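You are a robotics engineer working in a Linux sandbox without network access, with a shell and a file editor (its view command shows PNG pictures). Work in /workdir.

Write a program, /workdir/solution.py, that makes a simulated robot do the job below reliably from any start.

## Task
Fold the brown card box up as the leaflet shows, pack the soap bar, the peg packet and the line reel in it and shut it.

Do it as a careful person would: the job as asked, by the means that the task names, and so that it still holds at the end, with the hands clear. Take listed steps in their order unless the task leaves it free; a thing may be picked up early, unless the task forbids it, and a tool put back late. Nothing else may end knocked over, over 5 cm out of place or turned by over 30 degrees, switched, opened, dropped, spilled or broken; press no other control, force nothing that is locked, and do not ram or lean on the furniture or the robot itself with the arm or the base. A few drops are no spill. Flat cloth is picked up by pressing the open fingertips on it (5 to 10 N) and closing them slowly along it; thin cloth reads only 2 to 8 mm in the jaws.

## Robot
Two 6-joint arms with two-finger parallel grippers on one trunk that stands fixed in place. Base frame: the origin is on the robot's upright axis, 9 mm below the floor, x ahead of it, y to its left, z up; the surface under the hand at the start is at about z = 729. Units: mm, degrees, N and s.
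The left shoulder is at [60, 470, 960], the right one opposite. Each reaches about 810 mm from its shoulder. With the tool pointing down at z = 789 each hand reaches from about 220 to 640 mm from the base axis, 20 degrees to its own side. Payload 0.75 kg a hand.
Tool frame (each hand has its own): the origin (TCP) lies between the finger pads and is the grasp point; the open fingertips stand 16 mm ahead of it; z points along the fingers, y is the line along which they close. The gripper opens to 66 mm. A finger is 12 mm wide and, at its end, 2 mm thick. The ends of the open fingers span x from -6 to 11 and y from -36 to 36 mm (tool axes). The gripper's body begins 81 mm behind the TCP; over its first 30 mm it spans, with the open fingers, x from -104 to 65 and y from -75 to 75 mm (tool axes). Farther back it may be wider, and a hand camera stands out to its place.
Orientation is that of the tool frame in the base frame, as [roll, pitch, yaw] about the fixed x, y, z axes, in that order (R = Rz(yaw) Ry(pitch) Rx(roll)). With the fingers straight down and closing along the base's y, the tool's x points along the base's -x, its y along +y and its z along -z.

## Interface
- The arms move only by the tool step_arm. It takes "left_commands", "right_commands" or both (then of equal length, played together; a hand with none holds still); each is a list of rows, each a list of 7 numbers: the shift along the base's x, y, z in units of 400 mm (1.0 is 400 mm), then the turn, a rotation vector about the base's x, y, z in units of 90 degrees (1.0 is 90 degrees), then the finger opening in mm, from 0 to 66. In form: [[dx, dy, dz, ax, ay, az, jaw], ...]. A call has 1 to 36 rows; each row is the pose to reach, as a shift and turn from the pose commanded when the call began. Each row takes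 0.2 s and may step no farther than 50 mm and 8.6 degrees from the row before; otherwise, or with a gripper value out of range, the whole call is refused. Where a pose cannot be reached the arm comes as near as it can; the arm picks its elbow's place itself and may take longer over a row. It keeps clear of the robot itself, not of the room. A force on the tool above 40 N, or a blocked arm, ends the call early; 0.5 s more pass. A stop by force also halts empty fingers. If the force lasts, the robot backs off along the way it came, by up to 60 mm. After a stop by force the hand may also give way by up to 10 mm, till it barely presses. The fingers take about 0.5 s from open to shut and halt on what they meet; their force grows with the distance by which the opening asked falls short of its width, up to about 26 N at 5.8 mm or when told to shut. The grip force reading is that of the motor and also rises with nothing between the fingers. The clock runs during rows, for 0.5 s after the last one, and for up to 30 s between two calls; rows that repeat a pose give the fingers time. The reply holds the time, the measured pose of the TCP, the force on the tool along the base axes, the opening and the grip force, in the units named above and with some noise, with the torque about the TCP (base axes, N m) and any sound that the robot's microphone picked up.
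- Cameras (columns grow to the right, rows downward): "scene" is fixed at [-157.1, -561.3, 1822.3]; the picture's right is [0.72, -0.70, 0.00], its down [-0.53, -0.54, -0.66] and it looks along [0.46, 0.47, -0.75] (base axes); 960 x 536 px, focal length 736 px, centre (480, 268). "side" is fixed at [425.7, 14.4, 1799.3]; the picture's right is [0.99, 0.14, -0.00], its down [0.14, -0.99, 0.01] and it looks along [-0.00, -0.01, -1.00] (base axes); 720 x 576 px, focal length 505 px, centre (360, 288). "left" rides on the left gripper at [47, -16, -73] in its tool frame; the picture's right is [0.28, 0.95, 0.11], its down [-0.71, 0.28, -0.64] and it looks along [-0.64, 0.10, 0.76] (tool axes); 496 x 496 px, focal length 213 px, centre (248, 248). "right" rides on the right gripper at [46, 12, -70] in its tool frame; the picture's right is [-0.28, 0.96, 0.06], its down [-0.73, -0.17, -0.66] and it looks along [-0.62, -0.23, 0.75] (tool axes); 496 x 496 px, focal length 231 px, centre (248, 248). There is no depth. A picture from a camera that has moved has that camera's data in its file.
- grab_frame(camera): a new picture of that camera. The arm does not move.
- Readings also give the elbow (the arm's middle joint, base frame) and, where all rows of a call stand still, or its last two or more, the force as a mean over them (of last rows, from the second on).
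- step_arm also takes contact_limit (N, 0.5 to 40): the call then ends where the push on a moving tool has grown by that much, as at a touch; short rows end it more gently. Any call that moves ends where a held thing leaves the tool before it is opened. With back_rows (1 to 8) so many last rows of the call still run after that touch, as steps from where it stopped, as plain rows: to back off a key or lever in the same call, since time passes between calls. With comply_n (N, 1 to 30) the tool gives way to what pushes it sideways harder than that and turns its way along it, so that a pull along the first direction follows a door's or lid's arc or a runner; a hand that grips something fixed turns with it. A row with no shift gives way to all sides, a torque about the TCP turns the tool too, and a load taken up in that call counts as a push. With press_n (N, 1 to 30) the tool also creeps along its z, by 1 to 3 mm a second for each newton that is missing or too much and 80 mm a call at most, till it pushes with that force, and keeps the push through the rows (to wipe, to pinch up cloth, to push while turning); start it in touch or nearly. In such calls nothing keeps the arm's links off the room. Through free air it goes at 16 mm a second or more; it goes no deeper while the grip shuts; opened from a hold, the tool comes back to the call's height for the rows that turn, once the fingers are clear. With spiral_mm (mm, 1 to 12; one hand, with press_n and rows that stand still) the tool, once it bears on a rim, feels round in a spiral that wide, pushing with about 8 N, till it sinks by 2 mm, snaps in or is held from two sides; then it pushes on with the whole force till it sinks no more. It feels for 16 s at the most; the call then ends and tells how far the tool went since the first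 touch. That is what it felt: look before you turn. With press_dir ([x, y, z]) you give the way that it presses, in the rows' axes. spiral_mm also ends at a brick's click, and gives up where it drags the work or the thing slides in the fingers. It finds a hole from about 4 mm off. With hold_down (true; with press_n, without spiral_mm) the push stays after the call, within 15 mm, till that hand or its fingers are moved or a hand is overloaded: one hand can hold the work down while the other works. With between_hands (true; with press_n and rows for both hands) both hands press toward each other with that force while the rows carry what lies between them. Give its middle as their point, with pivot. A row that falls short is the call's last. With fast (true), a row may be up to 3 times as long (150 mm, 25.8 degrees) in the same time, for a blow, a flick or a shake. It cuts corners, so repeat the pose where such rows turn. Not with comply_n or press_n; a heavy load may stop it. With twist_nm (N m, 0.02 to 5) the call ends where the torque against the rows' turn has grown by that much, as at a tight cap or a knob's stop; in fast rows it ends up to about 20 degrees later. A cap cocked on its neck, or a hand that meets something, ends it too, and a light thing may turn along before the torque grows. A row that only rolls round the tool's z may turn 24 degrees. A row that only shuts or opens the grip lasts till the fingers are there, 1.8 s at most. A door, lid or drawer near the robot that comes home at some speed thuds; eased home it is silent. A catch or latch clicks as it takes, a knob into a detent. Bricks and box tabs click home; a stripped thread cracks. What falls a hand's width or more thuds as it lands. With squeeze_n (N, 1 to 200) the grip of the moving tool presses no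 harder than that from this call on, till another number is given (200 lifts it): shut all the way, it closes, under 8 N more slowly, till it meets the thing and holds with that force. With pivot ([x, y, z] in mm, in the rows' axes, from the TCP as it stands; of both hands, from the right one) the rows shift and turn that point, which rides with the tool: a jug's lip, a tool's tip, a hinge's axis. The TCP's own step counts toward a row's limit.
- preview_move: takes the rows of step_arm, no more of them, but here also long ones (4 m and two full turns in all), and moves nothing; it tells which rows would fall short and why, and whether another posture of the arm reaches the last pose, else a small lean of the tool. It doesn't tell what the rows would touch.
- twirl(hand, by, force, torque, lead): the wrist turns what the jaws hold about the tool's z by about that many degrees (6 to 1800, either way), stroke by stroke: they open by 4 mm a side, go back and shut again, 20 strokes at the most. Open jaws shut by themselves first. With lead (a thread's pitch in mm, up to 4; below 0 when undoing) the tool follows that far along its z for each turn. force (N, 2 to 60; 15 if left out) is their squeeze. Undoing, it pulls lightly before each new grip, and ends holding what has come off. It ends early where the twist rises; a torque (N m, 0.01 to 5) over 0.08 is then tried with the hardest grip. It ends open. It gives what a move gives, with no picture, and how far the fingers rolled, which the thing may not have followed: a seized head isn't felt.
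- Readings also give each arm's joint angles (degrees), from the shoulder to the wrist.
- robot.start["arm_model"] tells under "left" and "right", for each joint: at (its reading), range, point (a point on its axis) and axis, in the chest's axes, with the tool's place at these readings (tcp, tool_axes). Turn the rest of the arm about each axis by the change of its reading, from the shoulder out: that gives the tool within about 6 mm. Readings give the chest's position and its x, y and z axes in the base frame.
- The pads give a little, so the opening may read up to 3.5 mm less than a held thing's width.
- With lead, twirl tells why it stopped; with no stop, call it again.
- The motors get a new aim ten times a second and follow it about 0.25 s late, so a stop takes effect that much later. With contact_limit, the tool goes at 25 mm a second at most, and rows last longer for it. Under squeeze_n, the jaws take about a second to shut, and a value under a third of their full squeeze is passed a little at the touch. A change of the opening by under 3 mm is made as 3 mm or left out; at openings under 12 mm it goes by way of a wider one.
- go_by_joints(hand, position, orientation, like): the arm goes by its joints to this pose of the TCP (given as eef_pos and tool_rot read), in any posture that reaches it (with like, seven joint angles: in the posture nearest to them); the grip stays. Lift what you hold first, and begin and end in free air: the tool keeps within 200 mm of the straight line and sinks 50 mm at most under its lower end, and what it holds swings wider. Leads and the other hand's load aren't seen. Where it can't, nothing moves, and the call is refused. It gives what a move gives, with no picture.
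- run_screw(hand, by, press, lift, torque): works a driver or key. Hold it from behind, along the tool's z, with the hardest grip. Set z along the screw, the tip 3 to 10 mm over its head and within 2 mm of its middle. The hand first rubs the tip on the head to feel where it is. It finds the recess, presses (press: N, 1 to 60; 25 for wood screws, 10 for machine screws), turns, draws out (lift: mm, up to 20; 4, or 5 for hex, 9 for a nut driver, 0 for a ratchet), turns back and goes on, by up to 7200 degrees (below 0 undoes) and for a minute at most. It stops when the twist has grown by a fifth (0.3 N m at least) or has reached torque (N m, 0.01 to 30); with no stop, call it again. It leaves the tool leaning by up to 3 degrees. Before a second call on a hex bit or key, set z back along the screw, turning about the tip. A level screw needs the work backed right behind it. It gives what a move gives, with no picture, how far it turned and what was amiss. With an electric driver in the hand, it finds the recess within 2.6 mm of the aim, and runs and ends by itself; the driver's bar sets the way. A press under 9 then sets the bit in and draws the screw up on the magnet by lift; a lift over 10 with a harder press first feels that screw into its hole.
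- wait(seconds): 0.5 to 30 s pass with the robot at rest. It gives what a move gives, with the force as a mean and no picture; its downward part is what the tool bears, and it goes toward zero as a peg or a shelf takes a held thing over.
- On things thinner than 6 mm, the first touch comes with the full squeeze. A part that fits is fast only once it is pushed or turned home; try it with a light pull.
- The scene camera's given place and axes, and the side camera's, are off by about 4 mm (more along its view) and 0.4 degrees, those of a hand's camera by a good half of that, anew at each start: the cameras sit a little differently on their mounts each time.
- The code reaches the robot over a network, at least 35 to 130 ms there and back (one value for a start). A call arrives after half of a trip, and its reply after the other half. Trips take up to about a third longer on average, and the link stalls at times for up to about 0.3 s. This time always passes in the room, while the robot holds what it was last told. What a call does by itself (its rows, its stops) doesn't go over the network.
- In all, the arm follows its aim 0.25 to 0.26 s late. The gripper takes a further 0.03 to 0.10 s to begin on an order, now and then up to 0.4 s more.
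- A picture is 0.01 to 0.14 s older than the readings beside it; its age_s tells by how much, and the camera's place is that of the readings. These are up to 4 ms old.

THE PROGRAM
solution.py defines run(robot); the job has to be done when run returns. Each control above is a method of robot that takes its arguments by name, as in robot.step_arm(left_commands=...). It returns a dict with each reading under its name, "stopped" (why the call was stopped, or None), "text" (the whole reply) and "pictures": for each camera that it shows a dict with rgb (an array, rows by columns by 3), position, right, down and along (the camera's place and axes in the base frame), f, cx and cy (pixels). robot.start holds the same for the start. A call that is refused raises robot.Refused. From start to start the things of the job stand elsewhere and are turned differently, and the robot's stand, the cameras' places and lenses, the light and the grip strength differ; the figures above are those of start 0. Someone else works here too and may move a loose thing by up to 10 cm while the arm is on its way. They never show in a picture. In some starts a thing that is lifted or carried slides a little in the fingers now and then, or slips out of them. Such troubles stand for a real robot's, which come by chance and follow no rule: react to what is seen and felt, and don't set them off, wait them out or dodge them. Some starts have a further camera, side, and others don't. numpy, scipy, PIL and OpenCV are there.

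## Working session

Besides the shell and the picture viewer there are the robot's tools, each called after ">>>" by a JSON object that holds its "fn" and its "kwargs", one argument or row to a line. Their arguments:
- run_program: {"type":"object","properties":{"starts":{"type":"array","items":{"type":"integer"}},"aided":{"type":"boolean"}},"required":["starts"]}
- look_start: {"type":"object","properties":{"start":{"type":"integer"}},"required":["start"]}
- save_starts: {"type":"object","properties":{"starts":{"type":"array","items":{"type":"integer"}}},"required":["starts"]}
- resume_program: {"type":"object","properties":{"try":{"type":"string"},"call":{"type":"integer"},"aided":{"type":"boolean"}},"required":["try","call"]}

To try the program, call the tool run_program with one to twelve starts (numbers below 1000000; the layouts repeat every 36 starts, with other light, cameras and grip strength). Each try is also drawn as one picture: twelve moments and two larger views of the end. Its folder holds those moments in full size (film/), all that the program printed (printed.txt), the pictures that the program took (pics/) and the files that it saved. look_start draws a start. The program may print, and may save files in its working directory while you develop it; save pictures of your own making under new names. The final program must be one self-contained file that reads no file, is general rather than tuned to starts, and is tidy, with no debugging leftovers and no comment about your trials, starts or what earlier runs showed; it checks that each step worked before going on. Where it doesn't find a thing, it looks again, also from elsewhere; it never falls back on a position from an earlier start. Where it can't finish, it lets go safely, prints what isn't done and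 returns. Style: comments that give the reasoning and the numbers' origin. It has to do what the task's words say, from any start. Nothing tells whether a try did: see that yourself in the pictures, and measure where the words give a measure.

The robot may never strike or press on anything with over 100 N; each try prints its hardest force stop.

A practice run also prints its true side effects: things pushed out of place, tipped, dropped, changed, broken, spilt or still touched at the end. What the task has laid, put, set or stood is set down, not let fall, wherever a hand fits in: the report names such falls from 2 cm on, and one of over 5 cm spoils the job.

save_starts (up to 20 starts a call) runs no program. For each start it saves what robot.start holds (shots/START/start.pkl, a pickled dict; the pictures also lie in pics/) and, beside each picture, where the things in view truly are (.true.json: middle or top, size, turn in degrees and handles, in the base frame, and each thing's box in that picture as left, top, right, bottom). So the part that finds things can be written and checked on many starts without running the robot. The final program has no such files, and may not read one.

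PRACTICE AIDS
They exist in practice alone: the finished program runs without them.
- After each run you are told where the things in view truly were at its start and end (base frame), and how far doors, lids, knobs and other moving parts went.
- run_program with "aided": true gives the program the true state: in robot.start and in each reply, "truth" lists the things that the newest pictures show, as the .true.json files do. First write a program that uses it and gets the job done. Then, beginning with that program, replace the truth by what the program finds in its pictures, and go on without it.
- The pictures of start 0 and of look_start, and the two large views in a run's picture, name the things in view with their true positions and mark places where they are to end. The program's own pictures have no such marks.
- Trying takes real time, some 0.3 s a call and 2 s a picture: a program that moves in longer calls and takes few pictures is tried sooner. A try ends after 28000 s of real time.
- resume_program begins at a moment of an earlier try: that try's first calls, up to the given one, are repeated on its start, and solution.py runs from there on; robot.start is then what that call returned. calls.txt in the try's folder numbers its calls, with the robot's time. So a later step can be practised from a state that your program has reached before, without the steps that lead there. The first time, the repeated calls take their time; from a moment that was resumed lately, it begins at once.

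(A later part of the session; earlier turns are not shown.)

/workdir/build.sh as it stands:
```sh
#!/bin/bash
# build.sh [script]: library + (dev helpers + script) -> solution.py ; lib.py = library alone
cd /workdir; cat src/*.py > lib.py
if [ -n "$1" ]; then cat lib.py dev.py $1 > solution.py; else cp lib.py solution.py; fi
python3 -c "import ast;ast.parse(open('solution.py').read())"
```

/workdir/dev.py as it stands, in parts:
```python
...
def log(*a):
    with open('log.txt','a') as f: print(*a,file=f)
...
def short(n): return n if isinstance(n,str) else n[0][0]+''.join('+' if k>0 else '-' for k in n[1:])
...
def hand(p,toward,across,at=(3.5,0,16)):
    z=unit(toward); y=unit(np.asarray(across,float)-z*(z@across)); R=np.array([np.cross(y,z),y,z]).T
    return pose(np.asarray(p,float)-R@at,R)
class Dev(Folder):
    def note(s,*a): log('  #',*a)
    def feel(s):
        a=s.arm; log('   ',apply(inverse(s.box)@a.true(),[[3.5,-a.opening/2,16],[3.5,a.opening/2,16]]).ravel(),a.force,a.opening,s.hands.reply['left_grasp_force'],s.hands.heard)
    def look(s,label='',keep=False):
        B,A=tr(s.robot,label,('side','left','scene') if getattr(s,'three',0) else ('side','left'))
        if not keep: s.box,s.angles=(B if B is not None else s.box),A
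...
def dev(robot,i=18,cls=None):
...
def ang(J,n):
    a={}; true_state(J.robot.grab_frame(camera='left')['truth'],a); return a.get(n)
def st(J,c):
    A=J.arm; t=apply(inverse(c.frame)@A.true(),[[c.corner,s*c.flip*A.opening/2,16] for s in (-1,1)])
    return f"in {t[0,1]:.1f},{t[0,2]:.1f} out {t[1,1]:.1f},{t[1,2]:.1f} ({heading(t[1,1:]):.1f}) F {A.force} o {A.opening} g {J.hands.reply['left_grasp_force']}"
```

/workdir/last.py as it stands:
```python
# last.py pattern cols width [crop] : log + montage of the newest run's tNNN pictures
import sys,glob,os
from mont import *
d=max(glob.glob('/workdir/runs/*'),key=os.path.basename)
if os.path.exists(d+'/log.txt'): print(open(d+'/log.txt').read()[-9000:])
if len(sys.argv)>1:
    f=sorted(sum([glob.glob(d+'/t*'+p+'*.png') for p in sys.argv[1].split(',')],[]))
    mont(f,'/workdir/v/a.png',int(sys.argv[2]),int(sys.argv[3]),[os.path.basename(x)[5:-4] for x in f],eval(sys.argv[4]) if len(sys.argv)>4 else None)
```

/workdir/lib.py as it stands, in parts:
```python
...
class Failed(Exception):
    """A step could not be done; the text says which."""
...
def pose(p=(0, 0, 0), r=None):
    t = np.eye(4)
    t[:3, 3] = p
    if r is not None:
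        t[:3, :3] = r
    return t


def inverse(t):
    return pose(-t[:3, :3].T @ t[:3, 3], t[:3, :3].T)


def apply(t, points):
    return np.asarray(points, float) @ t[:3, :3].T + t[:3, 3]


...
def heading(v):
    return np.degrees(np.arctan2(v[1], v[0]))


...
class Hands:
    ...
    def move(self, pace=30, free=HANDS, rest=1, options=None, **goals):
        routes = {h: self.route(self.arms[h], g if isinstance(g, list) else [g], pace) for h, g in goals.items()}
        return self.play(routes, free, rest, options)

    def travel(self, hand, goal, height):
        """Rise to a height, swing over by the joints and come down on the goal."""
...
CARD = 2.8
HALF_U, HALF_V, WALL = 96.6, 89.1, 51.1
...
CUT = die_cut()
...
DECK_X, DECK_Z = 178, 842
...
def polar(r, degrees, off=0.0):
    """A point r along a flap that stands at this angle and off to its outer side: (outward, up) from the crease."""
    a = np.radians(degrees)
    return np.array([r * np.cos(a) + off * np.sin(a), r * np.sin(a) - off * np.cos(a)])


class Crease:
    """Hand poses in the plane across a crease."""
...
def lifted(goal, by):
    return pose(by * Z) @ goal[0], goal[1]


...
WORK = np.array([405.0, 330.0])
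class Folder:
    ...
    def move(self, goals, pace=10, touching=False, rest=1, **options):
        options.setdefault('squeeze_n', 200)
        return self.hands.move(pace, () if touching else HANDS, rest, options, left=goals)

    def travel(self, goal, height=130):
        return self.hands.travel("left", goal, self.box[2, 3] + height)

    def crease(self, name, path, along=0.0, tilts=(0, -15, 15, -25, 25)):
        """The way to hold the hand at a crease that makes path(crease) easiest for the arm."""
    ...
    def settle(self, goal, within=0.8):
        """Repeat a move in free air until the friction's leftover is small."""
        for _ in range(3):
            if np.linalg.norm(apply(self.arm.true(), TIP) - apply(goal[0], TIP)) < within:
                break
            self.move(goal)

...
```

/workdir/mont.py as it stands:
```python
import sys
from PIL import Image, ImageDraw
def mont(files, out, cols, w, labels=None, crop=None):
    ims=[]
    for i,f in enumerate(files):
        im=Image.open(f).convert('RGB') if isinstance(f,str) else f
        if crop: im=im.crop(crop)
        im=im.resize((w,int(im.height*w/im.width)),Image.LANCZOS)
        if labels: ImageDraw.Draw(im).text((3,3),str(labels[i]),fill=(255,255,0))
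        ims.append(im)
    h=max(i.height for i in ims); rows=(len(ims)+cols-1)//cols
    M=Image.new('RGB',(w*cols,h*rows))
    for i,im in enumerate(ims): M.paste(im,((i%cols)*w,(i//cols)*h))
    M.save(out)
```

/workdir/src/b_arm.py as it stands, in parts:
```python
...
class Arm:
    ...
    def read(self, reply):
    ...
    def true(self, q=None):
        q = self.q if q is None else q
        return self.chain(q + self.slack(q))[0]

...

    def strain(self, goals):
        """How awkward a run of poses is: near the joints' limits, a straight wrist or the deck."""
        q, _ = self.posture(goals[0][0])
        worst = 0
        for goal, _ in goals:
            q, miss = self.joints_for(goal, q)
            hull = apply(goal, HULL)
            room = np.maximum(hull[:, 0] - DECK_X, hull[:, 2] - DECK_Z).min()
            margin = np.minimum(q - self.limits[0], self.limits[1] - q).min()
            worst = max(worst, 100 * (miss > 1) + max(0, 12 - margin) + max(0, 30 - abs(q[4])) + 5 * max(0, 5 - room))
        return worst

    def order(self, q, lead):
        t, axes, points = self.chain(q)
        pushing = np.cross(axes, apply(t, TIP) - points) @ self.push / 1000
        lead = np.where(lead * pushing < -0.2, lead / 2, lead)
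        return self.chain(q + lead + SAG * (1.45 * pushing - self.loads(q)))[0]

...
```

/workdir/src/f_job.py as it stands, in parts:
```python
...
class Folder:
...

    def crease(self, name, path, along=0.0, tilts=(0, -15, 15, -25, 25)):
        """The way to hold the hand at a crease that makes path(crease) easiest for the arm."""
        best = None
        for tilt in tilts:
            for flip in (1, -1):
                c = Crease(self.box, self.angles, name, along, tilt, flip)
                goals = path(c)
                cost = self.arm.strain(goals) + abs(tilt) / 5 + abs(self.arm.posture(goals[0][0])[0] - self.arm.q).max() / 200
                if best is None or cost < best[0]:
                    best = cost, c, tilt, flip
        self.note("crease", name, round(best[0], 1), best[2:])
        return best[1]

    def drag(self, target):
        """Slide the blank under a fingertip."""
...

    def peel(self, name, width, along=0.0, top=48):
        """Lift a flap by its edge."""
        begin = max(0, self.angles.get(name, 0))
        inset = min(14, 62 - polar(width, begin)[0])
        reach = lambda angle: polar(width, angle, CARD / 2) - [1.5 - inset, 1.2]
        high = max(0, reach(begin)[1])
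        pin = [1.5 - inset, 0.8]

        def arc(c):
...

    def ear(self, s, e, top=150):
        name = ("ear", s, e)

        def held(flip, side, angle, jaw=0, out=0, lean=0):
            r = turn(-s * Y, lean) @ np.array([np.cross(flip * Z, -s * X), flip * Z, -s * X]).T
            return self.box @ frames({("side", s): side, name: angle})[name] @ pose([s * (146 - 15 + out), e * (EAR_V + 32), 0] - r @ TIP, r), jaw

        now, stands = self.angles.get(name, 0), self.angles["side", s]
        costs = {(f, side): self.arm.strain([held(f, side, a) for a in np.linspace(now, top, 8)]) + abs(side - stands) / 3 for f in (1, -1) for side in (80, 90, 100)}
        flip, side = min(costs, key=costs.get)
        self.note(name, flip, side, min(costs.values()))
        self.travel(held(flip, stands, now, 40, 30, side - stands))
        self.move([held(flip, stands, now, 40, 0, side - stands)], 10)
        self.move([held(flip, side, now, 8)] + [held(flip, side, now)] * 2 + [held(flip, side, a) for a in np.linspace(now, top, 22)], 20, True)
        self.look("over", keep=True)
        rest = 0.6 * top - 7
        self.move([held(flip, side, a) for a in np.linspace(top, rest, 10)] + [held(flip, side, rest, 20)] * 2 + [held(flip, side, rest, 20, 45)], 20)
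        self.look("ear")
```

>>> {"fn": "resume_program", "kwargs": {
  "try": "027_start18",
  "call": 12,
  "aided": true
}}

```text
start 18: the program ran to its end; ended at 58 s after 45 calls; force stops 0; side effects: none; picture: runs/033_start18/film.png
truly, at the start (base frame, mm): brown card box middle [392.0, 46.0, 720.0], turned -4.0 degrees; soap bar middle [319.0, -212.0, 734.0], turned 91.0 degrees; brown card box inside top [392.0, 48.0, 721.0], turned -4.0 degrees; peg packet middle [422.0, -238.0, 734.0], turned -42.0 degrees; line reel middle [489.0, -291.0, 734.0], turned 123.0 degrees; small white tray middle [406.0, -248.0, 725.0], turned -103.0 degrees; brown card box inner wall middle [381.0, -126.0, 720.0], turned to -0.0 degrees (shut 90.0, open 0.0); brown card box left side middle [270.0, 54.0, 720.0], turned to 0.0 degrees (shut 90.0, open 0.0); brown card box wall top middle [382.0, -97.0, 720.0], turned to -0.0 degrees (shut 90.0, open 0.0); brown card box back wall middle [399.0, 161.0, 720.0], turned to -0.0 degrees (shut 90.0, open 0.0); brown card box left back ear middle [278.0, 168.0, 720.0], turned to 0.0 degrees (shut 90.0, open 0.0); brown card box front wall middle [384.0, -69.0, 720.0], turned to -0.0 degrees (shut 90.0, open 0.0); brown card box left front ear middle [263.0, -61.0, 720.0], turned to -0.0 degrees (shut 90.0, open 0.0); brown card box right side middle [514.0, 38.0, 720.0], turned to 0.0 degrees (shut 90.0, open 0.0); brown card box right front ear middle [506.0, -77.0, 720.0], turned to -0.0 degrees (shut 90.0, open 0.0); brown card box right back ear middle [521.0, 152.0, 720.0], turned to 0.0 degrees (shut 90.0, open 0.0)
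truly, at the end (base frame, mm): brown card box middle [402.0, 345.0, 720.0], turned -6.0 degrees; soap bar middle [319.0, -212.0, 734.0], turned 91.0 degrees; brown card box inside top [402.0, 346.0, 721.0], turned -6.0 degrees; peg packet middle [422.0, -238.0, 734.0], turned -42.0 degrees; line reel middle [489.0, -291.0, 734.0], turned 123.0 degrees; brown card box left lid wing middle [315.0, 583.0, 720.0], turned to 0.0 degrees (shut 90.0, open 0.0); brown card box lid middle [426.0, 568.0, 720.0], turned to 0.0 degrees (shut 90.0, open 0.0); brown card box lid flap middle [437.0, 672.0, 720.0], turned to 0.1 degrees (shut 90.0, open 0.0); brown card box left back ear middle [293.0, 471.0, 720.0], turned to 0.1 degrees (shut 90.0, open 0.0); brown card box back wall middle [414.0, 459.0, 720.0], turned to -0.0 degrees (shut 90.0, open 0.0); brown card box right lid wing middle [537.0, 559.0, 720.0], turned to 0.0 degrees (shut 90.0, open 0.0); brown card box left side middle [280.0, 358.0, 720.0], turned to 0.1 degrees (shut 90.0, open 0.0); small white tray middle [406.0, -248.0, 725.0], turned -103.0 degrees; brown card box right back ear middle [535.0, 446.0, 720.0], turned to 0.1 degrees (shut 90.0, open 0.0); brown card box right side middle [523.0, 332.0, 720.0], turned to 1.2 degrees (shut 90.0, open 0.0); brown card box left front ear middle [268.0, 243.0, 720.0], turned to 0.0 degrees (shut 90.0, open 0.0)
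truly, parts that move: brown card box inner wall turns from 90 (shut) to 0 (open) degrees: -0 at the start, -0 to -0 on the way, -0 at the end; brown card box left side turns from 90 (shut) to 0 (open) degrees: 0 at the start, 0 to 0.1 on the way, 0.1 at the end; brown card box wall top turns from 90 (shut) to 0 (open) degrees: -0 at the start, -0 to -0 on the way, -0 at the end; brown card box back wall turns from 90 (shut) to 0 (open) degrees: -0 at the start, -0 to -0 on the way, -0 at the end; brown card box left back ear turns from 90 (shut) to 0 (open) degrees: 0 at the start, 0 to 0.1 on the way, 0.1 at the end; brown card box front wall turns from 90 (shut) to 0 (open) degrees: -0 at the start, -0 to -0 on the way, 0 at the end; brown card box left front ear turns from 90 (shut) to 0 (open) degrees: -0 at the start, -0 to 0.1 on the way, 0 at the end; brown card box right side turns from 90 (shut) to 0 (open) degrees: 0 at the start, 0 to 16.8 on the way, 1.2 at the end
```

```bash
cd /workdir && python3 last.py
```

```text
resumed 22_80_58_153 [ 22.1  80.1  57.7 152.8]
12 begin [408.  340.3 720. ] yaw -7.5 tilt 0 
    -2 in -8.6,1.7 out 51.1,-0.3 (-0.4) F [ 5.9 -0.8  9.6] o 59.8 g 9.0 0.5 [0.03, 0.46, 0.03]
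    3 in -8.6,1.6 out 51.1,4.7 (5.2) F [ 8.6 -4.6 11. ] o 59.8 g 8.8 6.5 [0.14, 0.65, 0.09]
    6 in -8.7,1.8 out 50.5,7.7 (8.7) F [11.  -4.1  9.4] o 59.5 g 7.5 9.6 [0.16, 0.72, 0.0]
    8 in -9.0,2.0 out 49.9,10.2 (11.6) F [10.7 -3.8  9.4] o 59.5 g 8.0 12.4 [0.15, 0.68, 0.03]
    10 in -8.8,1.9 out 49.6,11.7 (13.3) F [ 9.1 -4.4 10.8] o 59.2 g 7.3 14.4 [0.15, 0.77, 0.02]
    12 in -8.9,2.0 out 49.0,14.0 (15.9) F [10.2 -3.9 11.1] o 59.2 g 6.7 16.8 [0.16, 0.73, 0.01]
    14 in -5.9,2.0 out 37.7,12.5 (18.3) F [ 0.2 -0.4 10.2] o 44.9 g 1.0 1.2 [0.05, 0.35, -0.04]
33  [406.9 341.5 719.8] yaw -7.9 tilt 0 s+=1.2
    -2 in -9.6,1.4 out 43.0,-0.4 (-0.5) F [-6.9 -3.7 18.3] o 52.7 g 8.1 0.4 [0.0, -0.6, 0.09]
    3 in -9.8,1.6 out 42.5,4.5 (6.0) F [-8.4 -5.  19.9] o 52.4 g 7.2 7.0 [-0.1, -0.67, 0.12]
    6 in -9.8,1.7 out 42.3,7.2 (9.7) F [-9.1 -5.3 20.9] o 52.4 g 6.7 10.6 [-0.08, -0.72, 0.11]
    8 in -9.8,1.8 out 42.0,9.1 (12.2) F [-10.3  -3.1  21. ] o 52.4 g 6.4 12.8 [-0.09, -0.84, 0.1]
    10 in -9.7,1.8 out 39.1,10.5 (15.0) F [-7.5 -4.2 21.1] o 49.6 g 0.0 0.0 [-0.06, -0.56, 0.02]
    12 in -6.8,2.0 out 30.5,9.6 (17.4) F [-2.  -4.9 14. ] o 38.1 g 0.9 0.0 [-0.07, -0.49, 0.03]
55  [401.8 344.9 719.8] yaw -6.1 tilt 0 s+=1.2
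```

```bash
cd /workdir
cat > x/g1.py <<'E'
def rock(J,name,width,along=0,top=48):
    A=J.arm; inset=min(14,62-width); pin=[1-inset,.8]
    c=J.crease(name,lambda c:[c.hand(pin,l,o,-1) for o in (60,10) for l in range(0,top+1,8)[::1 if o==60 else -1]],along)
    down=c.hand([-inset,.8],-2.1,width+inset+4,-1)
    J.travel(lifted(down,5),75); J.settle(lifted(down,4)); J.move(down,4,True,0); A.push=-15*Z; J.move([down]*2,4,True,0)
    A.push=-15*Z-5*c.frame[:3,1]
    span=width+inset-1
    for cycle in range(6):
        J.move([c.hand(pin,-2,span,-1,span-3)],20,True,0)
        while True:
            was=A.opening
            J.move([c.hand(pin,-2,was-3,-1,was-10 if was>24 else 0)]*2,20,True,0,squeeze_n=11); log('   shut',st(J,c),ang(J,name))
            if was-A.opening<5 or A.opening<12: break
        s=A.opening; shrink=8*s/58
        jaw=lambda o:o-7 if o>20 else 0
        J.move([c.hand(pin,-2+f*(top+2),s-shrink*f*f,-1,jaw(s-shrink)) for f in (.08,.2,.33,.46,.6,.73,.86,1)],20,True,0,squeeze_n=11); log('   roll',st(J,c),ang(J,name))
        e=A.opening
        if e<16 or J.fake: break
        span=s-3
        J.move([c.hand(pin,top*(1-f),min(66,e+(s+6-e)*min(1,3*f)),-1) for f in np.arange(1,8)/7],20,True,0); log('   back',st(J,c),ang(J,name))
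    A.push=0*Z; J.move([c.hand([-inset,6],top,e,-1,0),c.hand([-inset,6],0,45,-1),c.hand([-inset,60],0,45,-1)]); J.look()
def main(robot):
    J=dev(robot); J.look('begin')
    if J.fake: J.box=pose([*WORK,720])
    rock(J,('side',1),51.1); rock(J,('side',-1),51.1)
E
./build.sh x/g1.py && python3 fake.py 18
```

```text
18 ok 25 43
```

>>> {"fn": "resume_program", "kwargs": {
  "try": "027_start18",
  "call": 12,
  "aided": true
}}

```text
start 18: the program ran to its end; ended at 85 s after 59 calls; force stops 2, the hardest at 40 N; side effects: none; picture: runs/034_start18/film.png
truly, at the start (base frame, mm): brown card box middle [392.0, 46.0, 720.0], turned -4.0 degrees; soap bar middle [319.0, -212.0, 734.0], turned 91.0 degrees; brown card box inside top [392.0, 48.0, 721.0], turned -4.0 degrees; peg packet middle [422.0, -238.0, 734.0], turned -42.0 degrees; line reel middle [489.0, -291.0, 734.0], turned 123.0 degrees; small white tray middle [406.0, -248.0, 725.0], turned -103.0 degrees; brown card box inner wall middle [381.0, -126.0, 720.0], turned to -0.0 degrees (shut 90.0, open 0.0); brown card box left side middle [270.0, 54.0, 720.0], turned to 0.0 degrees (shut 90.0, open 0.0); brown card box wall top middle [382.0, -97.0, 720.0], turned to -0.0 degrees (shut 90.0, open 0.0); brown card box back wall middle [399.0, 161.0, 720.0], turned to -0.0 degrees (shut 90.0, open 0.0); brown card box left back ear middle [278.0, 168.0, 720.0], turned to 0.0 degrees (shut 90.0, open 0.0); brown card box front wall middle [384.0, -69.0, 720.0], turned to -0.0 degrees (shut 90.0, open 0.0); brown card box left front ear middle [263.0, -61.0, 720.0], turned to -0.0 degrees (shut 90.0, open 0.0); brown card box right side middle [514.0, 38.0, 720.0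], turned to 0.0 degrees (shut 90.0, open 0.0); brown card box right front ear middle [506.0, -77.0, 720.0], turned to -0.0 degrees (shut 90.0, open 0.0); brown card box right back ear middle [521.0, 152.0, 720.0], turned to 0.0 degrees (shut 90.0, open 0.0)
truly, at the end (base frame, mm): brown card box middle [411.0, 353.0, 720.0], turned -6.0 degrees; soap bar middle [319.0, -212.0, 734.0], turned 91.0 degrees; brown card box inside top [411.0, 354.0, 721.0], turned -6.0 degrees; peg packet middle [422.0, -238.0, 734.0], turned -42.0 degrees; line reel middle [489.0, -291.0, 734.0], turned 123.0 degrees; brown card box left side middle [289.0, 365.0, 720.0], turned to -0.0 degrees (shut 90.0, open 0.0); brown card box left back ear middle [301.0, 479.0, 720.0], turned to 0.1 degrees (shut 90.0, open 0.0); brown card box left front ear middle [278.0, 251.0, 720.0], turned to 0.0 degrees (shut 90.0, open 0.0); brown card box back wall middle [423.0, 467.0, 720.0], turned to 0.0 degrees (shut 90.0, open 0.0); brown card box front wall middle [399.0, 238.0, 720.0], turned to 0.0 degrees (shut 90.0, open 0.0); brown card box wall top middle [396.0, 210.0, 720.0], turned to -0.0 degrees (shut 90.0, open 0.0); brown card box left lid wing middle [323.0, 591.0, 720.0], turned to 0.0 degrees (shut 90.0, open 0.0); brown card box inner wall middle [393.0, 181.0, 720.0], turned to -0.0 degrees (shut 90.0, open 0.0); small white tray middle [406.0, -248.0, 725.0], turned -103.0 degrees; brown card box lid middle [434.0, 576.0, 720.0], turned to -0.0 degrees (shut 90.0, open 0.0); brown card box right side middle [532.0, 340.0, 720.0], turned to 0.0 degrees (shut 90.0, open 0.0)
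truly, parts that move: brown card box inner wall turns from 90 (shut) to 0 (open) degrees: -0 at the start, -0 to -0 on the way, -0 at the end; brown card box left side turns from 90 (shut) to 0 (open) degrees: 0 at the start, 0 to 0.1 on the way, -0 at the end; brown card box wall top turns from 90 (shut) to 0 (open) degrees: -0 at the start, -0 to -0 on the way, -0 at the end; brown card box back wall turns from 90 (shut) to 0 (open) degrees: -0 at the start, -0 to 0.1 on the way, 0 at the end; brown card box left back ear turns from 90 (shut) to 0 (open) degrees: 0 at the start, 0 to 0.1 on the way, 0.1 at the end; brown card box front wall turns from 90 (shut) to 0 (open) degrees: -0 at the start, -0 to 0.1 on the way, 0 at the end; brown card box left front ear turns from 90 (shut) to 0 (open) degrees: -0 at the start, -0 to 0.1 on the way, 0 at the end; brown card box right side turns from 90 (shut) to 0 (open) degrees: 0 at the start, -0.1 to 0.2 on the way, 0 at the end
MOVE 43.7 stopped in row 8 (left hand): the force on the tool passed its limit at 40 N (the readings are from after the stop); the commanded pose is now the measured one []
MOVE 53.9 stopped in row 8 (left hand): the force on the tool passed its limit at 40 N (the readings are from after the stop); the commanded pose is now the measured one []
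MOVE 71.9 None ["left hand out of reach, approached as far as the arm can: row 1 (row 1: the arm would meet the robot's body; short by 6.0 mm and 1.0 degrees)"]
```

```bash
cd /workdir && python3 last.py
```

```text
resumed 22_80_58_153 [ 22.1  80.1  57.7 152.8]
12 begin [408.  340.3 720. ] yaw -7.5 tilt 0 
  # crease ('side', 1) 5.4 (25, 1)
   shut in -10.8,2.0 out 47.3,-0.2 (-0.2) F [13.1 -5.4 10. ] o 58.1 g 9.6 0.0
   roll in -10.2,2.5 out 18.9,33.9 (60.8) F [-0.7  0.5 20.9] o 42.8 g 0.0 0.1
   back in -11.3,1.9 out 51.9,1.8 (2.0) F [-3.7  0.9 19.6] o 63.2 g 0.0 0.1
   shut in -11.2,2.1 out 40.1,0.3 (0.4) F [13.6 -6.3  9.7] o 51.3 g 9.7 0.1
   roll in -10.5,2.4 out 15.4,28.5 (61.6) F [-1.5  0.9  3.7] o 36.7 g 0.0 0.1
   back in -11.4,2.6 out 46.1,3.0 (3.8) F [-7.5  4.2  5.6] o 57.5 g 0.1 0.1
   shut in -4.7,3.3 out 31.0,2.5 (4.7) F [12.2 -5.2 -0.2] o 35.7 g 0.5 -0.0
   shut in -5.2,3.1 out 22.2,2.4 (6.1) F [12.8 -6.2 -1.6] o 27.5 g 0.7 -0.0
   shut in -5.6,2.6 out 13.8,2.2 (9.2) F [ 9.4 -3.5 -0.7] o 19.4 g 0.3 -0.0
   shut in -0.7,2.4 out -0.7,2.4 (105.8) F [11.  -4.1 -1.4] o 0.0 g 0.2 -0.0
   roll in -9.9,4.7 out -9.9,4.7 (154.4) F [-0.1  1.3  4.2] o 0.0 g 0.1 0.0
46  [368.  356.8 720. ] yaw -10.8 tilt 0 
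  # crease ('side', -1) 8.4 (25, 1)
   shut in -13.2,3.1 out 36.3,0.6 (0.9) F [-5.3  1.5  4.8] o 49.6 g 0.2 -0.0
   shut in -13.3,3.0 out 27.2,1.2 (2.5) F [-5.1  0.4  3.7] o 40.5 g 0.1 -0.0
   shut in -12.9,3.3 out 19.4,1.8 (5.2) F [-5.5 -0.7  4.3] o 32.3 g 0.2 -0.0
   shut in -12.6,3.6 out 9.8,2.5 (14.6) F [-5.2  0.4  2.2] o 22.4 g 0.2 -0.0
   shut in -9.0,3.2 out -4.3,2.9 (145.4) F [-4.3 -0.9  4.9] o 4.8 g 0.0 -0.0
   roll in -19.4,2.8 out -19.4,2.8 (171.7) F [-8.2  3.8 14.8] o 0.0 g 14.3 -0.0
69  [410.8 352.7 720. ] yaw -5.9 tilt 0 
```

```bash
cd /workdir && cp x/g1.py x/rock.py && cat > x/g1.py <<'E'
def main(robot):
    J=dev(robot); J.look('begin'); A=J.arm
    if J.fake: J.box=pose([*WORK,720])
    c=Crease(J.box,J.angles,'flap',0,0,1); down=c.hand([-14,.8],0,60,-1)
    J.travel(lifted(down,5),25); J.move(down,4,True,0)
    for F in (3,8,13,18): A.push=-F*Z; J.move([down],4,True,0); log(F,st(J,c))
    for l in (-1.5,-2.5,-3.5,-4.5,-6): J.move([c.hand([-14,.8+max(0,-l-2.7)],l,60,-1)],4,True,0); log(l,st(J,c))
    A.push=0*Z
    for name,width,along,tilt,flip in ((('side',1),51.1,0,15,1),(('wing',-1),42.9,15,15,1),('flap',42.4,0,0,1)):
        c=Crease(J.box,J.angles,name,along,tilt,flip); inset=11; span=width+inset
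        down=c.hand([-inset,1.3],-3.7,span+3,-1)
        J.travel(lifted(down,5),25); J.settle(lifted(down,4)); J.move(down,4,True,0); A.push=-18*Z; J.move([down]*2,4,True,0)
        H=lambda lean,jaw:c.hand([.5-inset,1],lean,span-2,-1,jaw)
        J.move([H(-3.7,span-4.5)],20,True,1)
        for l in (-3.7,3,8,12,16,20,25,30):
            J.move([H(l,span-11)],20,True,0,squeeze_n=8); a=ang(J,name); log('   ',l,st(J,c),a)
            if A.opening<span-8: break
        A.push=0*Z; J.move([c.hand([-inset,7],l,span-2,-1,0)]+[c.hand([-inset,7],l,66,-1)]*2+[c.hand([-inset,20],0,66,-1)]); J.look()
E
./build.sh x/g1.py && python3 fake.py 18
```

```text
18 ok 33 52
```

>>> {"fn": "resume_program", "kwargs": {
  "try": "027_start18",
  "call": 12,
  "aided": true
}}

```text
start 18: the program ran to its end; ended at 107 s after 78 calls; force stops 0; side effects: none; picture: runs/035_start18/film.png
truly, at the start (base frame, mm): brown card box middle [392.0, 46.0, 720.0], turned -4.0 degrees; soap bar middle [319.0, -212.0, 734.0], turned 91.0 degrees; brown card box inside top [392.0, 48.0, 721.0], turned -4.0 degrees; peg packet middle [422.0, -238.0, 734.0], turned -42.0 degrees; line reel middle [489.0, -291.0, 734.0], turned 123.0 degrees; small white tray middle [406.0, -248.0, 725.0], turned -103.0 degrees; brown card box inner wall middle [381.0, -126.0, 720.0], turned to -0.0 degrees (shut 90.0, open 0.0); brown card box left side middle [270.0, 54.0, 720.0], turned to 0.0 degrees (shut 90.0, open 0.0); brown card box wall top middle [382.0, -97.0, 720.0], turned to -0.0 degrees (shut 90.0, open 0.0); brown card box back wall middle [399.0, 161.0, 720.0], turned to -0.0 degrees (shut 90.0, open 0.0); brown card box left back ear middle [278.0, 168.0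, 720.0], turned to 0.0 degrees (shut 90.0, open 0.0); brown card box front wall middle [384.0, -69.0, 720.0], turned to -0.0 degrees (shut 90.0, open 0.0); brown card box left front ear middle [263.0, -61.0, 720.0], turned to -0.0 degrees (shut 90.0, open 0.0); brown card box right side middle [514.0, 38.0, 720.0], turned to 0.0 degrees (shut 90.0, open 0.0); brown card box right front ear middle [506.0, -77.0, 720.0], turned to -0.0 degrees (shut 90.0, open 0.0); brown card box right back ear middle [521.0, 152.0, 720.0], turned to 0.0 degrees (shut 90.0, open 0.0)
truly, at the end (base frame, mm): brown card box middle [402.0, 333.0, 720.0], turned -9.0 degrees; soap bar middle [319.0, -212.0, 734.0], turned 91.0 degrees; brown card box inside top [402.0, 334.0, 721.0], turned -9.0 degrees; peg packet middle [422.0, -238.0, 734.0], turned -42.0 degrees; line reel middle [489.0, -291.0, 734.0], turned 123.0 degrees; brown card box lid flap middle [454.0, 657.0, 723.0], turned to 9.2 degrees (shut 90.0, open 0.0); brown card box lid middle [438.0, 554.0, 720.0], turned to 0.0 degrees (shut 90.0, open 0.0); brown card box right lid wing middle [549.0, 540.0, 720.0], turned to 0.0 degrees (shut 90.0, open 0.0); brown card box left lid wing middle [328.0, 575.0, 725.0], turned to 14.0 degrees (shut 90.0, open 0.0); brown card box back wall middle [420.0, 446.0, 720.0], turned to -0.0 degrees (shut 90.0, open 0.0); blue t-shirt middle [696.0, 627.0, 750.0], its own corners (two of the hem, then the upper outer ends) [[690.0, 548.0, 720.0], [692.0, 621.0, 720.0], [801.0, 662.0, 719.0], [613.0, 584.0, 719.0]], the middle of its top edge [730.0, 707.0, 723.0], 20% lying open; small white tray middle [406.0, -248.0, 725.0], turned -103.0 degrees; brown card box right back ear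 middle [541.0, 426.0, 720.0], turned to 0.1 degrees (shut 90.0, open 0.0); brown card box left back ear middle [300.0, 465.0, 720.0], turned to 0.1 degrees (shut 90.0, open 0.0); brown card box right side middle [523.0, 313.0, 720.0], turned to 0.0 degrees (shut 90.0, open 0.0); brown card box left side middle [282.0, 352.0, 720.0], turned to 0.1 degrees (shut 90.0, open 0.0)
truly, parts that move: brown card box inner wall turns from 90 (shut) to 0 (open) degrees: -0 at the start, -0 to -0 on the way, -0 at the end; brown card box left side turns from 90 (shut) to 0 (open) degrees: 0 at the start, 0 to 0.1 on the way, 0.1 at the end; brown card box wall top turns from 90 (shut) to 0 (open) degrees: -0 at the start, -0 to -0 on the way, -0 at the end; brown card box back wall turns from 90 (shut) to 0 (open) degrees: -0 at the start, -0 to -0 on the way, -0 at the end; brown card box left back ear turns from 90 (shut) to 0 (open) degrees: 0 at the start, 0 to 0.1 on the way, 0.1 at the end; brown card box front wall turns from 90 (shut) to 0 (open) degrees: -0 at the start, -0 to 0.2 on the way, 0.2 at the end; brown card box left front ear turns from 90 (shut) to 0 (open) degrees: -0 at the start, -0 to 0.1 on the way, 0 at the end; brown card box right side turns from 90 (shut) to 0 (open) degrees: 0 at the start, 0 to 12.1 on the way, 0 at the end
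```

```bash
cd /workdir && python3 last.py
```

```text
resumed 22_80_58_153 [ 22.1  80.1  57.7 152.8]
12 begin [408.  340.3 720. ] yaw -7.5 tilt 0 
3 in -13.2,1.8 out 47.0,1.8 (2.2) F [-7.  -4.1  9.7] o 60.2 g 0.2
8 in -13.2,1.7 out 47.0,1.7 (2.0) F [-3.6 -0.9 14. ] o 60.2 g 0.0
13 in -13.3,1.6 out 46.9,1.6 (1.9) F [-4.7 -2.1 18.6] o 60.2 g 0.1
18 in -13.1,1.5 out 47.1,1.5 (1.8) F [ 0.5  0.3 21.5] o 60.2 g 0.2
-1.5 in -13.3,1.5 out 46.5,0.3 (0.3) F [-4.7 -2.2 20.1] o 59.8 g 0.0
-2.5 in -13.2,1.6 out 46.6,-0.9 (-1.1) F [-2.  -2.4 18.2] o 59.8 g 0.1
-3.5 in -13.4,1.8 out 46.7,-1.5 (-1.8) F [-6.3 -3.4 19.9] o 60.2 g 0.1
-4.5 in -13.2,2.7 out 46.5,-1.4 (-1.7) F [-5.9 -4.8 20. ] o 59.8 g 0.2
-6 in -13.2,4.0 out 46.3,-1.6 (-2.0) F [-6.3 -4.  19.6] o 59.8 g 0.0
    -3.7 in -5.5,1.9 out 51.2,-0.7 (-0.8) F [ 5.5 -1.   9.2] o 56.8 g 5.3 0.1
    3 in -5.8,1.6 out 50.2,5.1 (5.8) F [13.2 -4.3 11.1] o 56.1 g 8.6 6.9
    8 in -5.8,1.8 out 49.7,9.7 (11.0) F [12.6 -3.3 10.9] o 56.1 g 7.7 12.1
    12 in -6.5,2.1 out 45.0,13.0 (16.2) F [ 9.3 -3.2 12.6] o 52.7 g 0.1 0.0
38  [401.2 341.1 719.9] yaw -8.5 tilt 0 
    -3.7 in -5.0,1.5 out 46.0,-1.1 (-1.3) F [-17.4  -1.2  33.3] o 51.0 g 6.3 0.0
    3 in -5.1,1.6 out 43.8,4.5 (5.9) F [-13.2  -1.5  25.7] o 49.0 g 7.2 7.0
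    8 in -4.7,1.4 out 43.4,8.5 (11.1) F [-13.3  -4.   24.1] o 48.6 g 6.8 12.9
    12 in -4.9,1.8 out 42.3,12.1 (16.0) F [-16.3  -3.5  27.6] o 48.3 g 5.5 17.5
    16 in -5.0,1.7 out 41.0,15.1 (20.2) F [-14.9  -2.2  27.9] o 47.9 g 4.7 22.0
    20 in -5.1,2.0 out 39.6,18.5 (25.0) F [-15.9  -4.1  29. ] o 47.6 g 8.4 26.6
    25 in -5.3,2.3 out 37.4,22.5 (31.0) F [-15.8  -4.9  28. ] o 47.3 g 7.3 32.7
    30 in -5.0,2.4 out 35.3,25.8 (36.2) F [-16.1  -3.3  29. ] o 46.6 g 5.4 38.2
65  [403.1 340.  720. ] yaw -9.1 tilt 0 w-=14.0
    -3.7 in -6.9,1.3 out 42.1,-1.5 (-2.1) F [ 7.1  6.2 12.2] o 49.0 g 9.0 0.1
    3 in -6.9,1.6 out 42.0,4.0 (5.5) F [ 8.3  5.6 13. ] o 49.0 g 8.5 7.5
    8 in -7.0,1.7 out 41.1,8.4 (11.5) F [ 8.2  5.3 11.3] o 48.6 g 7.7 13.3
    12 in -6.7,2.0 out 40.6,12.0 (16.4) F [ 9.4  6.7 11.6] o 48.3 g 6.3 17.9
    16 in -6.7,1.9 out 39.3,15.1 (21.0) F [ 9.3  5.8 11.5] o 47.9 g 5.8 22.3
    20 in -6.8,2.1 out 38.0,18.2 (25.6) F [ 9.7  5.3 10.5] o 47.6 g 4.5 26.6
    25 in -5.3,2.6 out 33.2,20.4 (31.5) F [4.2 4.2 5.6] o 42.5 g 0.1 9.2
88  [402.2 332.7 720. ] yaw -9.2 tilt 0 flap=9.2 w-=14.0
```

```bash
cd /workdir
sed -i 's|lead = np.where(lead \* pushing < -0.2, lead / 2, lead)|lead = np.where(lead * pushing < -0.2, 0, lead)|' src/b_arm.py
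cat > x/g1.py <<'E'
def main(robot):
    J=dev(robot); J.look('begin'); A=J.arm
    if J.fake: J.box=pose([*WORK,720])
    for name,width,along in ((('side',1),51.1,0),(('side',-1),51.1,0),(('wing',-1),42.9,15),(('wing',1),42.9,15),('flap',42.4,0),('inner',49.7,0)):
      for k in range(2):
        inset=min(14,62.5-width); span=width+inset
        c=J.crease(name,lambda c:[c.hand([-inset,1],l,60,-1) for l in (0,10,18)],along,(0,))
        down=c.hand([-inset,1],-1.8,span+3.5,-1)
        J.travel(lifted(down,5),25); J.settle(lifted(down,4)); J.move(down,4,True,0); A.push=-16*Z
        H=lambda lean,jaw,o=span-1.5:c.hand([.5-inset,1],lean,o,-1,jaw)
        J.move([down,down,H(-1.8,span-1.5),H(-1.8,span-1.5),H(-4.2,span-1.5)],20,True,0); log('   a',st(J,c))
        J.move([H(-3.6,span-11)]*2,20,True,0,squeeze_n=10); log('   b',st(J,c))
        J.move([H(l,span-11) for l in (0,4,9,14,18)],20,True,0,squeeze_n=10); log('   c',st(J,c),ang(J,name))
        ok=A.opening>span-8
        A.push=0*Z; J.move([c.hand([-inset,7],18,span-2,-1,span-11)]+[c.hand([-inset,7],18,66,-1)]*2+[c.hand([-inset,20],0,66,-1)]); J.look()
        if ok: break
E
./build.sh x/g1.py && python3 fake.py 18
```

```text
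18 ok 7 13
```

>>> {"fn": "resume_program", "kwargs": {
  "try": "027_start18",
  "call": 12,
  "aided": true
}}

```text
start 18: the program ran to its end; ended at 159 s after 114 calls; force stops 0; side effects: none; picture: runs/036_start18/film.png
truly, at the start (base frame, mm): brown card box middle [392.0, 46.0, 720.0], turned -4.0 degrees; soap bar middle [319.0, -212.0, 734.0], turned 91.0 degrees; brown card box inside top [392.0, 48.0, 721.0], turned -4.0 degrees; peg packet middle [422.0, -238.0, 734.0], turned -42.0 degrees; line reel middle [489.0, -291.0, 734.0], turned 123.0 degrees; small white tray middle [406.0, -248.0, 725.0], turned -103.0 degrees; brown card box inner wall middle [381.0, -126.0, 720.0], turned to -0.0 degrees (shut 90.0, open 0.0); brown card box left side middle [270.0, 54.0, 720.0], turned to 0.0 degrees (shut 90.0, open 0.0); brown card box wall top middle [382.0, -97.0, 720.0], turned to -0.0 degrees (shut 90.0, open 0.0); brown card box back wall middle [399.0, 161.0, 720.0], turned to -0.0 degrees (shut 90.0, open 0.0); brown card box left back ear middle [278.0, 168.0, 720.0], turned to 0.0 degrees (shut 90.0, open 0.0); brown card box front wall middle [384.0, -69.0, 720.0], turned to -0.0 degrees (shut 90.0, open 0.0); brown card box left front ear middle [263.0, -61.0, 720.0], turned to -0.0 degrees (shut 90.0, open 0.0); brown card box right side middle [514.0, 38.0, 720.0], turned to 0.0 degrees (shut 90.0, open 0.0); brown card box right front ear middle [506.0, -77.0, 720.0], turned to -0.0 degrees (shut 90.0, open 0.0); brown card box right back ear middle [521.0, 152.0, 720.0], turned to 0.0 degrees (shut 90.0, open 0.0)
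truly, at the end (base frame, mm): brown card box middle [395.0, 344.0, 720.0], turned -7.0 degrees; soap bar middle [319.0, -212.0, 734.0], turned 91.0 degrees; brown card box inside top [396.0, 346.0, 721.0], turned -7.0 degrees; peg packet middle [422.0, -238.0, 734.0], turned -42.0 degrees; line reel middle [489.0, -291.0, 734.0], turned 123.0 degrees; brown card box inner wall middle [374.0, 173.0, 720.0], turned to 0.4 degrees (shut 90.0, open 0.0); brown card box wall top middle [378.0, 201.0, 720.0], turned to 0.2 degrees (shut 90.0, open 0.0); brown card box front wall middle [381.0, 230.0, 720.0], turned to -0.0 degrees (shut 90.0, open 0.0); brown card box right front ear middle [502.0, 215.0, 723.0], turned to 0.0 degrees (shut 90.0, open 0.0); brown card box left front ear middle [260.0, 245.0, 723.0], turned to 0.0 degrees (shut 90.0, open 0.0); brown card box right side middle [517.0, 329.0, 723.0], turned to 6.9 degrees (shut 90.0, open 0.0); brown card box left side middle [274.0, 359.0, 723.0], turned to 6.4 degrees (shut 90.0, open 0.0); small white tray middle [406.0, -248.0, 725.0], turned -103.0 degrees; brown card box back wall middle [410.0, 458.0, 720.0], turned to 0.0 degrees (shut 90.0, open 0.0); brown card box right back ear middle [530.0, 442.0, 723.0], turned to 0.1 degrees (shut 90.0, open 0.0); brown card box left back ear middle [289.0, 472.0, 723.0], turned to 0.1 degrees (shut 90.0, open 0.0)
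truly, parts that move: brown card box inner wall turns from 90 (shut) to 0 (open) degrees: -0 at the start, -0.4 to 12.1 on the way, 0.4 at the end; brown card box left side turns from 90 (shut) to 0 (open) degrees: 0 at the start, 0 to 25.9 on the way, 6.4 at the end; brown card box wall top turns from 90 (shut) to 0 (open) degrees: -0 at the start, -0.2 to 10.3 on the way, 0.2 at the end; brown card box back wall turns from 90 (shut) to 0 (open) degrees: -0 at the start, -0.1 to -0 on the way, 0 at the end; brown card box left back ear turns from 90 (shut) to 0 (open) degrees: 0 at the start, 0 to 0.1 on the way, 0.1 at the end; brown card box front wall turns from 90 (shut) to 0 (open) degrees: -0 at the start, -0.1 to 0.2 on the way, -0 at the end; brown card box left front ear turns from 90 (shut) to 0 (open) degrees: -0 at the start, -0 to 0.1 on the way, 0 at the end; brown card box right side turns from 90 (shut) to 0 (open) degrees: 0 at the start, 0 to 24.7 on the way, 6.9 at the end
```

```bash
cd /workdir && python3 last.py
```

```text
resumed 22_80_58_153 [ 22.1  80.1  57.7 152.8]
12 begin [408.  340.3 720. ] yaw -7.5 tilt 0 
  # crease ('side', 1) 8.3 (0, 1)
   a in -9.9,2.7 out 50.4,-1.2 (-1.4) F [-7.1  2.1 18.6] o 60.5 g 0.1
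   b in -4.1,1.8 out 49.6,-1.0 (-1.2) F [13.5 -3.1 12.3] o 53.7 g 9.0
   c in -4.7,1.9 out 45.8,18.1 (21.6) F [12.4 -4.  11.9] o 53.0 g 5.9 22.5
21  [400.3 343.2 720. ] yaw -8.1 tilt 0 s+=4.6
  # crease ('side', 1) 9.0 (0, 1)
   a in -11.2,2.7 out 49.9,-1.1 (-1.3) F [-6.9  2.  17.6] o 61.2 g 0.5
   b in -5.4,1.6 out 47.5,-1.2 (-1.5) F [ 6.1 -1.2 11.8] o 53.0 g 4.8
   c in -5.6,2.1 out 44.3,18.0 (22.1) F [12.3 -3.1 11.2] o 52.4 g 1.6 24.7
33  [391.6 345.8 720. ] yaw -8.9 tilt 0 s+=6.9
  # crease ('side', -1) 13.4 (0, -1)
   a in -10.2,1.4 out 50.6,-2.7 (-3.1) F [ 1.9 -0.2 17.7] o 60.9 g 0.7
   b in -10.1,1.4 out 50.2,-2.7 (-3.1) F [-2.6  0.1 14.7] o 60.5 g 8.7
   c in -10.3,2.1 out 46.2,19.7 (23.1) F [-6.5  1.2 19.5] o 59.2 g 8.9 25.9
43  [398.1 345.2 720. ] yaw -8.4 tilt 0 s-=6.4 s+=6.9
  # crease ('wing', -1) 6.9 (0, 1)
   a in -11.9,1.9 out 43.7,-1.7 (-2.2) F [ 0.2  2.3 23.5] o 55.8 g 1.4
   b in -7.3,1.3 out 43.3,-1.6 (-2.1) F [-8.8  1.5 19.9] o 50.7 g 9.1
   c in -7.0,1.8 out 39.5,17.2 (23.5) F [-10.8  -2.3  22.8] o 49.0 g 8.9 25.9
56  [399.6 344.9 720. ] yaw -9.0 tilt 0 s-=6.4 w-=7.3 s+=6.9
  # crease ('wing', 1) 4.5 (0, -1)
   a in -12.1,2.1 out 43.6,-1.3 (-1.7) F [-7.9 -1.5 19.9] o 55.8 g 0.1
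   b in -8.3,1.6 out 42.6,-1.0 (-1.3) F [ 9.4  0.1 13.1] o 51.0 g 8.6
   c in -8.3,2.0 out 36.1,16.2 (24.2) F [10.7  2.1 14.5] o 46.6 g 0.1 0.9
65  [397.1 344.2 720. ] yaw -8.2 tilt 0 s-=6.4 w-=7.3 s+=6.9 w+=0.9
  # crease ('wing', 1) 5.2 (0, -1)
   a in -11.7,2.1 out 43.4,-1.2 (-1.6) F [-10.6  -1.   20.9] o 55.1 g 0.0
   b in -8.2,1.6 out 42.7,-1.2 (-1.6) F [ 0.9 -0.6 13.2] o 51.0 g 8.8
   c in -8.3,2.1 out 38.8,17.5 (24.2) F [11.1  1.6 12.5] o 49.6 g 9.5 25.9
77  [394.  343.2 720. ] yaw -6.6 tilt 0 s-=6.4 w-=7.3 s+=6.9 w+=7.1
  # crease flap 0.5 (0, 1)
   a in -13.1,2.3 out 41.5,-1.6 (-2.2) F [-6.7 -4.  22.8] o 54.7 g 0.1
   b in -7.1,1.4 out 41.1,-1.4 (-1.9) F [ 2.7  6.1 17.3] o 48.3 g 8.0
   c in -7.2,1.9 out 37.9,16.1 (23.0) F [ 7.6  6.8 14.3] o 47.3 g 4.7 24.0
88  [393.4 337.2 720. ] yaw -6.8 tilt 0 flap=5.7 s-=6.4 w-=7.3 s+=6.9 w+=7.1
  # crease flap 0.0 (0, 1)
   a in -13.4,2.3 out 41.6,-1.5 (-2.0) F [-6.9 -3.8 20.9] o 55.1 g 0.1
   b in -6.9,1.3 out 40.6,-1.5 (-2.1) F [ 2.7  5.1 17.4] o 47.6 g 8.7
   c in -6.6,1.8 out 37.7,16.2 (23.2) F [ 7.1  4.1 13.6] o 46.6 g 5.2 29.3
100  [392.6 329.2 720. ] yaw -6.8 tilt 0 flap=8.7 s-=6.4 w-=7.3 s+=6.9 w+=7.1
  # crease inner 0.4 (0, -1)
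   a in -11.2,2.2 out 48.9,-2.0 (-2.3) F [-6.8  7.4 22.3] o 60.2 g 0.1
   b in -5.0,1.1 out 48.3,-1.9 (-2.3) F [ 4.  -6.8 17.3] o 53.4 g 6.3
   c in -4.1,1.8 out 45.7,18.1 (21.6) F [ 6.8 -7.6 13.8] o 52.4 g 4.1 12.1
112  [393.7 334.8 720. ] yaw -6.8 tilt 0 flap=8.7? s-=6.4 w-=7.3? s+=6.9 w+=7.1?
  # crease inner 0.0 (0, -1)
   a in -11.9,2.2 out 48.9,-1.9 (-2.3) F [-4.9  4.8 19.1] o 60.9 g 0.1
   b in -4.8,1.0 out 48.1,-1.9 (-2.2) F [ 1.8 -6.2 14.9] o 53.0 g 0.7
   c in -4.7,1.8 out 44.1,17.5 (21.6) F [ 5.5 -8.4 13.3] o 51.3 g 0.1 0.4
124  [395.4 343.9 720. ] yaw -7.1 tilt 0 flap=8.7? s-=6.4 w-=7.3? s+=6.9 w+=7.1?
```

```bash
cd /workdir
python3 - <<'E'
s=open('src/b_arm.py').read()
s=s.replace("def strain(self, goals):","def strain(self, goals, floor):")
s=s.replace("room = np.maximum(hull[:, 0] - DECK_X, hull[:, 2] - DECK_Z).min()","room = min(np.maximum(hull[:, 0] - DECK_X, hull[:, 2] - DECK_Z).min(), hull[:, 2].min() - floor - 10)")
open('src/b_arm.py','w').write(s)
s=open('src/f_job.py').read()
s=s.replace("self.arm.strain(goals)","self.strain(goals)").replace("self.arm.strain([","self.strain([")
s=s.replace("    def crease(self,",'''    def strain(self, goals):
        return self.arm.strain(goals, self.box[2, 3])

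    def tips(self, c):
        """Inner and outer fingertip in the plane across a crease: (outward, up)."""
        return apply(inverse(c.frame) @ self.arm.true(), [[c.corner, s * c.flip * self.arm.opening / 2, 16] for s in (-1, 1)])[:, 1:]

    def crease(self,''')
a=s.index('    def peel('); b=s.index('    def ear(')
s=s[:a]+'''    def pin(self, down, height=40):
        self.travel(lifted(down, 5), height)
        self.settle(lifted(down, 4))
        self.move(down, 4, True, 0)
        self.arm.push = -16 * Z
        self.move([down, down], 4, True, 0)

    def unpin(self, c, inset, lean, opening=66):
        self.arm.push = 0 * Z
        self.move([c.hand([-inset, 6], lean, self.arm.opening, -1, self.arm.jaw)] + [c.hand([-inset, 6], lean, opening, -1)] * 2
                  + [c.hand([-inset, 25], lean / 2, opening, -1)], 15, squeeze_n=8)

    def peel(self, name, width, along=0.0):
        """Lift a flap by its edge."""
        begin = max(0, self.angles.get(name, 0))
        edge = polar(width, begin, CARD / 2)
        inset = min(15, 62.5 - edge[0])
        flat = begin < 3
        for top in (48, 42, 36, 28, 20):
            c = self.crease(name, lambda c: [c.hand([-inset, 1], lean, inset + edge[0] - 8, -1) for lean in np.linspace(0, top, 7)], along, (0,) if flat else TILTS)
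            if c.cost < 12:
                break
        opening = min(66, inset + edge[0] + 4 + begin / 4)
        self.pin(c.hand([-inset, 1], -1.5, opening, -1), 40 + edge[1])
        lean = -2
        span = inset + edge[0] - 1.5
        if flat:
            card = self.tips(c)[0, 1]
            self.move([c.hand([-inset, 1], -1.5, span, -1)] * 2 + [c.hand([-inset, 3], -5, span, -1)], 20, True, 0)
            lean = np.degrees((self.tips(c)[1, 1] - card) / span)
            self.note(round(lean, 1))
        else:
            self.move([c.hand([-inset, 1], lean, span + 1, -1)], 20, True, 0)
        self.move([c.hand([-inset, 1], lean, span, -1, self.arm.jaw)] + [c.hand([-inset, 1], lean, span, -1, span - 9)] * 2, 20, True, 0, squeeze_n=8)
        self.feel(c)
        left = self.arm.opening + 1 - edge[0]
        high = max(0, edge[1] + 1)
        goals = []
        for f in np.linspace(0, 1, int(top / 6) + 2)[1:] ** 1.2:
            line = polar(width, begin + f * (top + 2) * (1 + left / width), CARD / 2) + [left, -1.4]
            span = np.sqrt(line @ line - high ** 2)
            lean = heading(line) - heading([span, high])
            goals.append(c.hand([-inset, 1], lean, span - 1, -1)[0])
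        self.move([(g, span - 9) for g in goals], 20, True, 0, squeeze_n=9)
        self.feel(c, name)
        self.unpin(c, inset, lean)
        self.look("free")

    def lift(self, name, width, along=0.0):
        for _ in range(7):
            if self.angles.get(name, 0) > 38:
                return
            self.peel(name, width, along)
        raise Failed("not raised")

    def side(self, s):
        name = ("side", s)
        self.lift(name, WALL)
        held = lambda c, a, jaw=0: c.hand(polar(WALL - 25, a), a - 90, 0, 0, jaw)
        c = self.crease(name, lambda c: [held(c, a) for a in range(90, 140, 9)])
        opening = polar(WALL, self.angles[name])[0] + 14
        self.pin(c.hand([-5, 1], 0, opening, -1), 80)
        for o in np.arange(opening - 8, 0, -7):
            self.move([c.hand([-4, 1], 0, o, -1, o - 4 if o > 16 else 0)] * 2, 20, True, 0, squeeze_n=12)
            self.feel(c, name)
        self.arm.push = 0 * Z
        self.move([c.hand([-4, 6], 0, 40, -1), c.hand([-4, 70], 0, 40, -1)])
        self.look("side")

'''+s[b:]
s=s.replace("tilts=(0, -15, 15, -25, 25)):","tilts=TILTS):").replace("WORK = ","TILTS = (0, -10, 10, -18, 18, -25, 25)\nWORK = ")
s=s.replace("        return best[1]","        best[1].cost = best[0]\n        return best[1]")
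open('src/f_job.py','w').write(s)
s=open('dev.py').read()
s=s.replace("    def feel(s):\n","    def feel(s,c=None,n=None):\n        if c: return log('   ',st(s,c),ang(s,n) if n else '',s.hands.heard)\n")
s=s.replace("def note(s,*a): log('  #',*a)","def note(s,*a): log('  #',*[short(k) if isinstance(k,tuple) and k in CUT else k for k in a])")
open('dev.py','w').write(s)
E
cat > x/f1.py <<'E'
def main(robot):
    J=dev(robot); J.look('begin')
    if J.fake:
        J.box=pose([*WORK,720]); J.look=lambda l,keep=False:J.angles.update({('side',s):{'free':47}.get(l,75) for s in (1,-1)})
    J.drag(WORK)
    for s in (-1,1): J.side(s)
E
./build.sh x/f1.py && python3 fake.py 18
```

```text
18 ok 27 40
```

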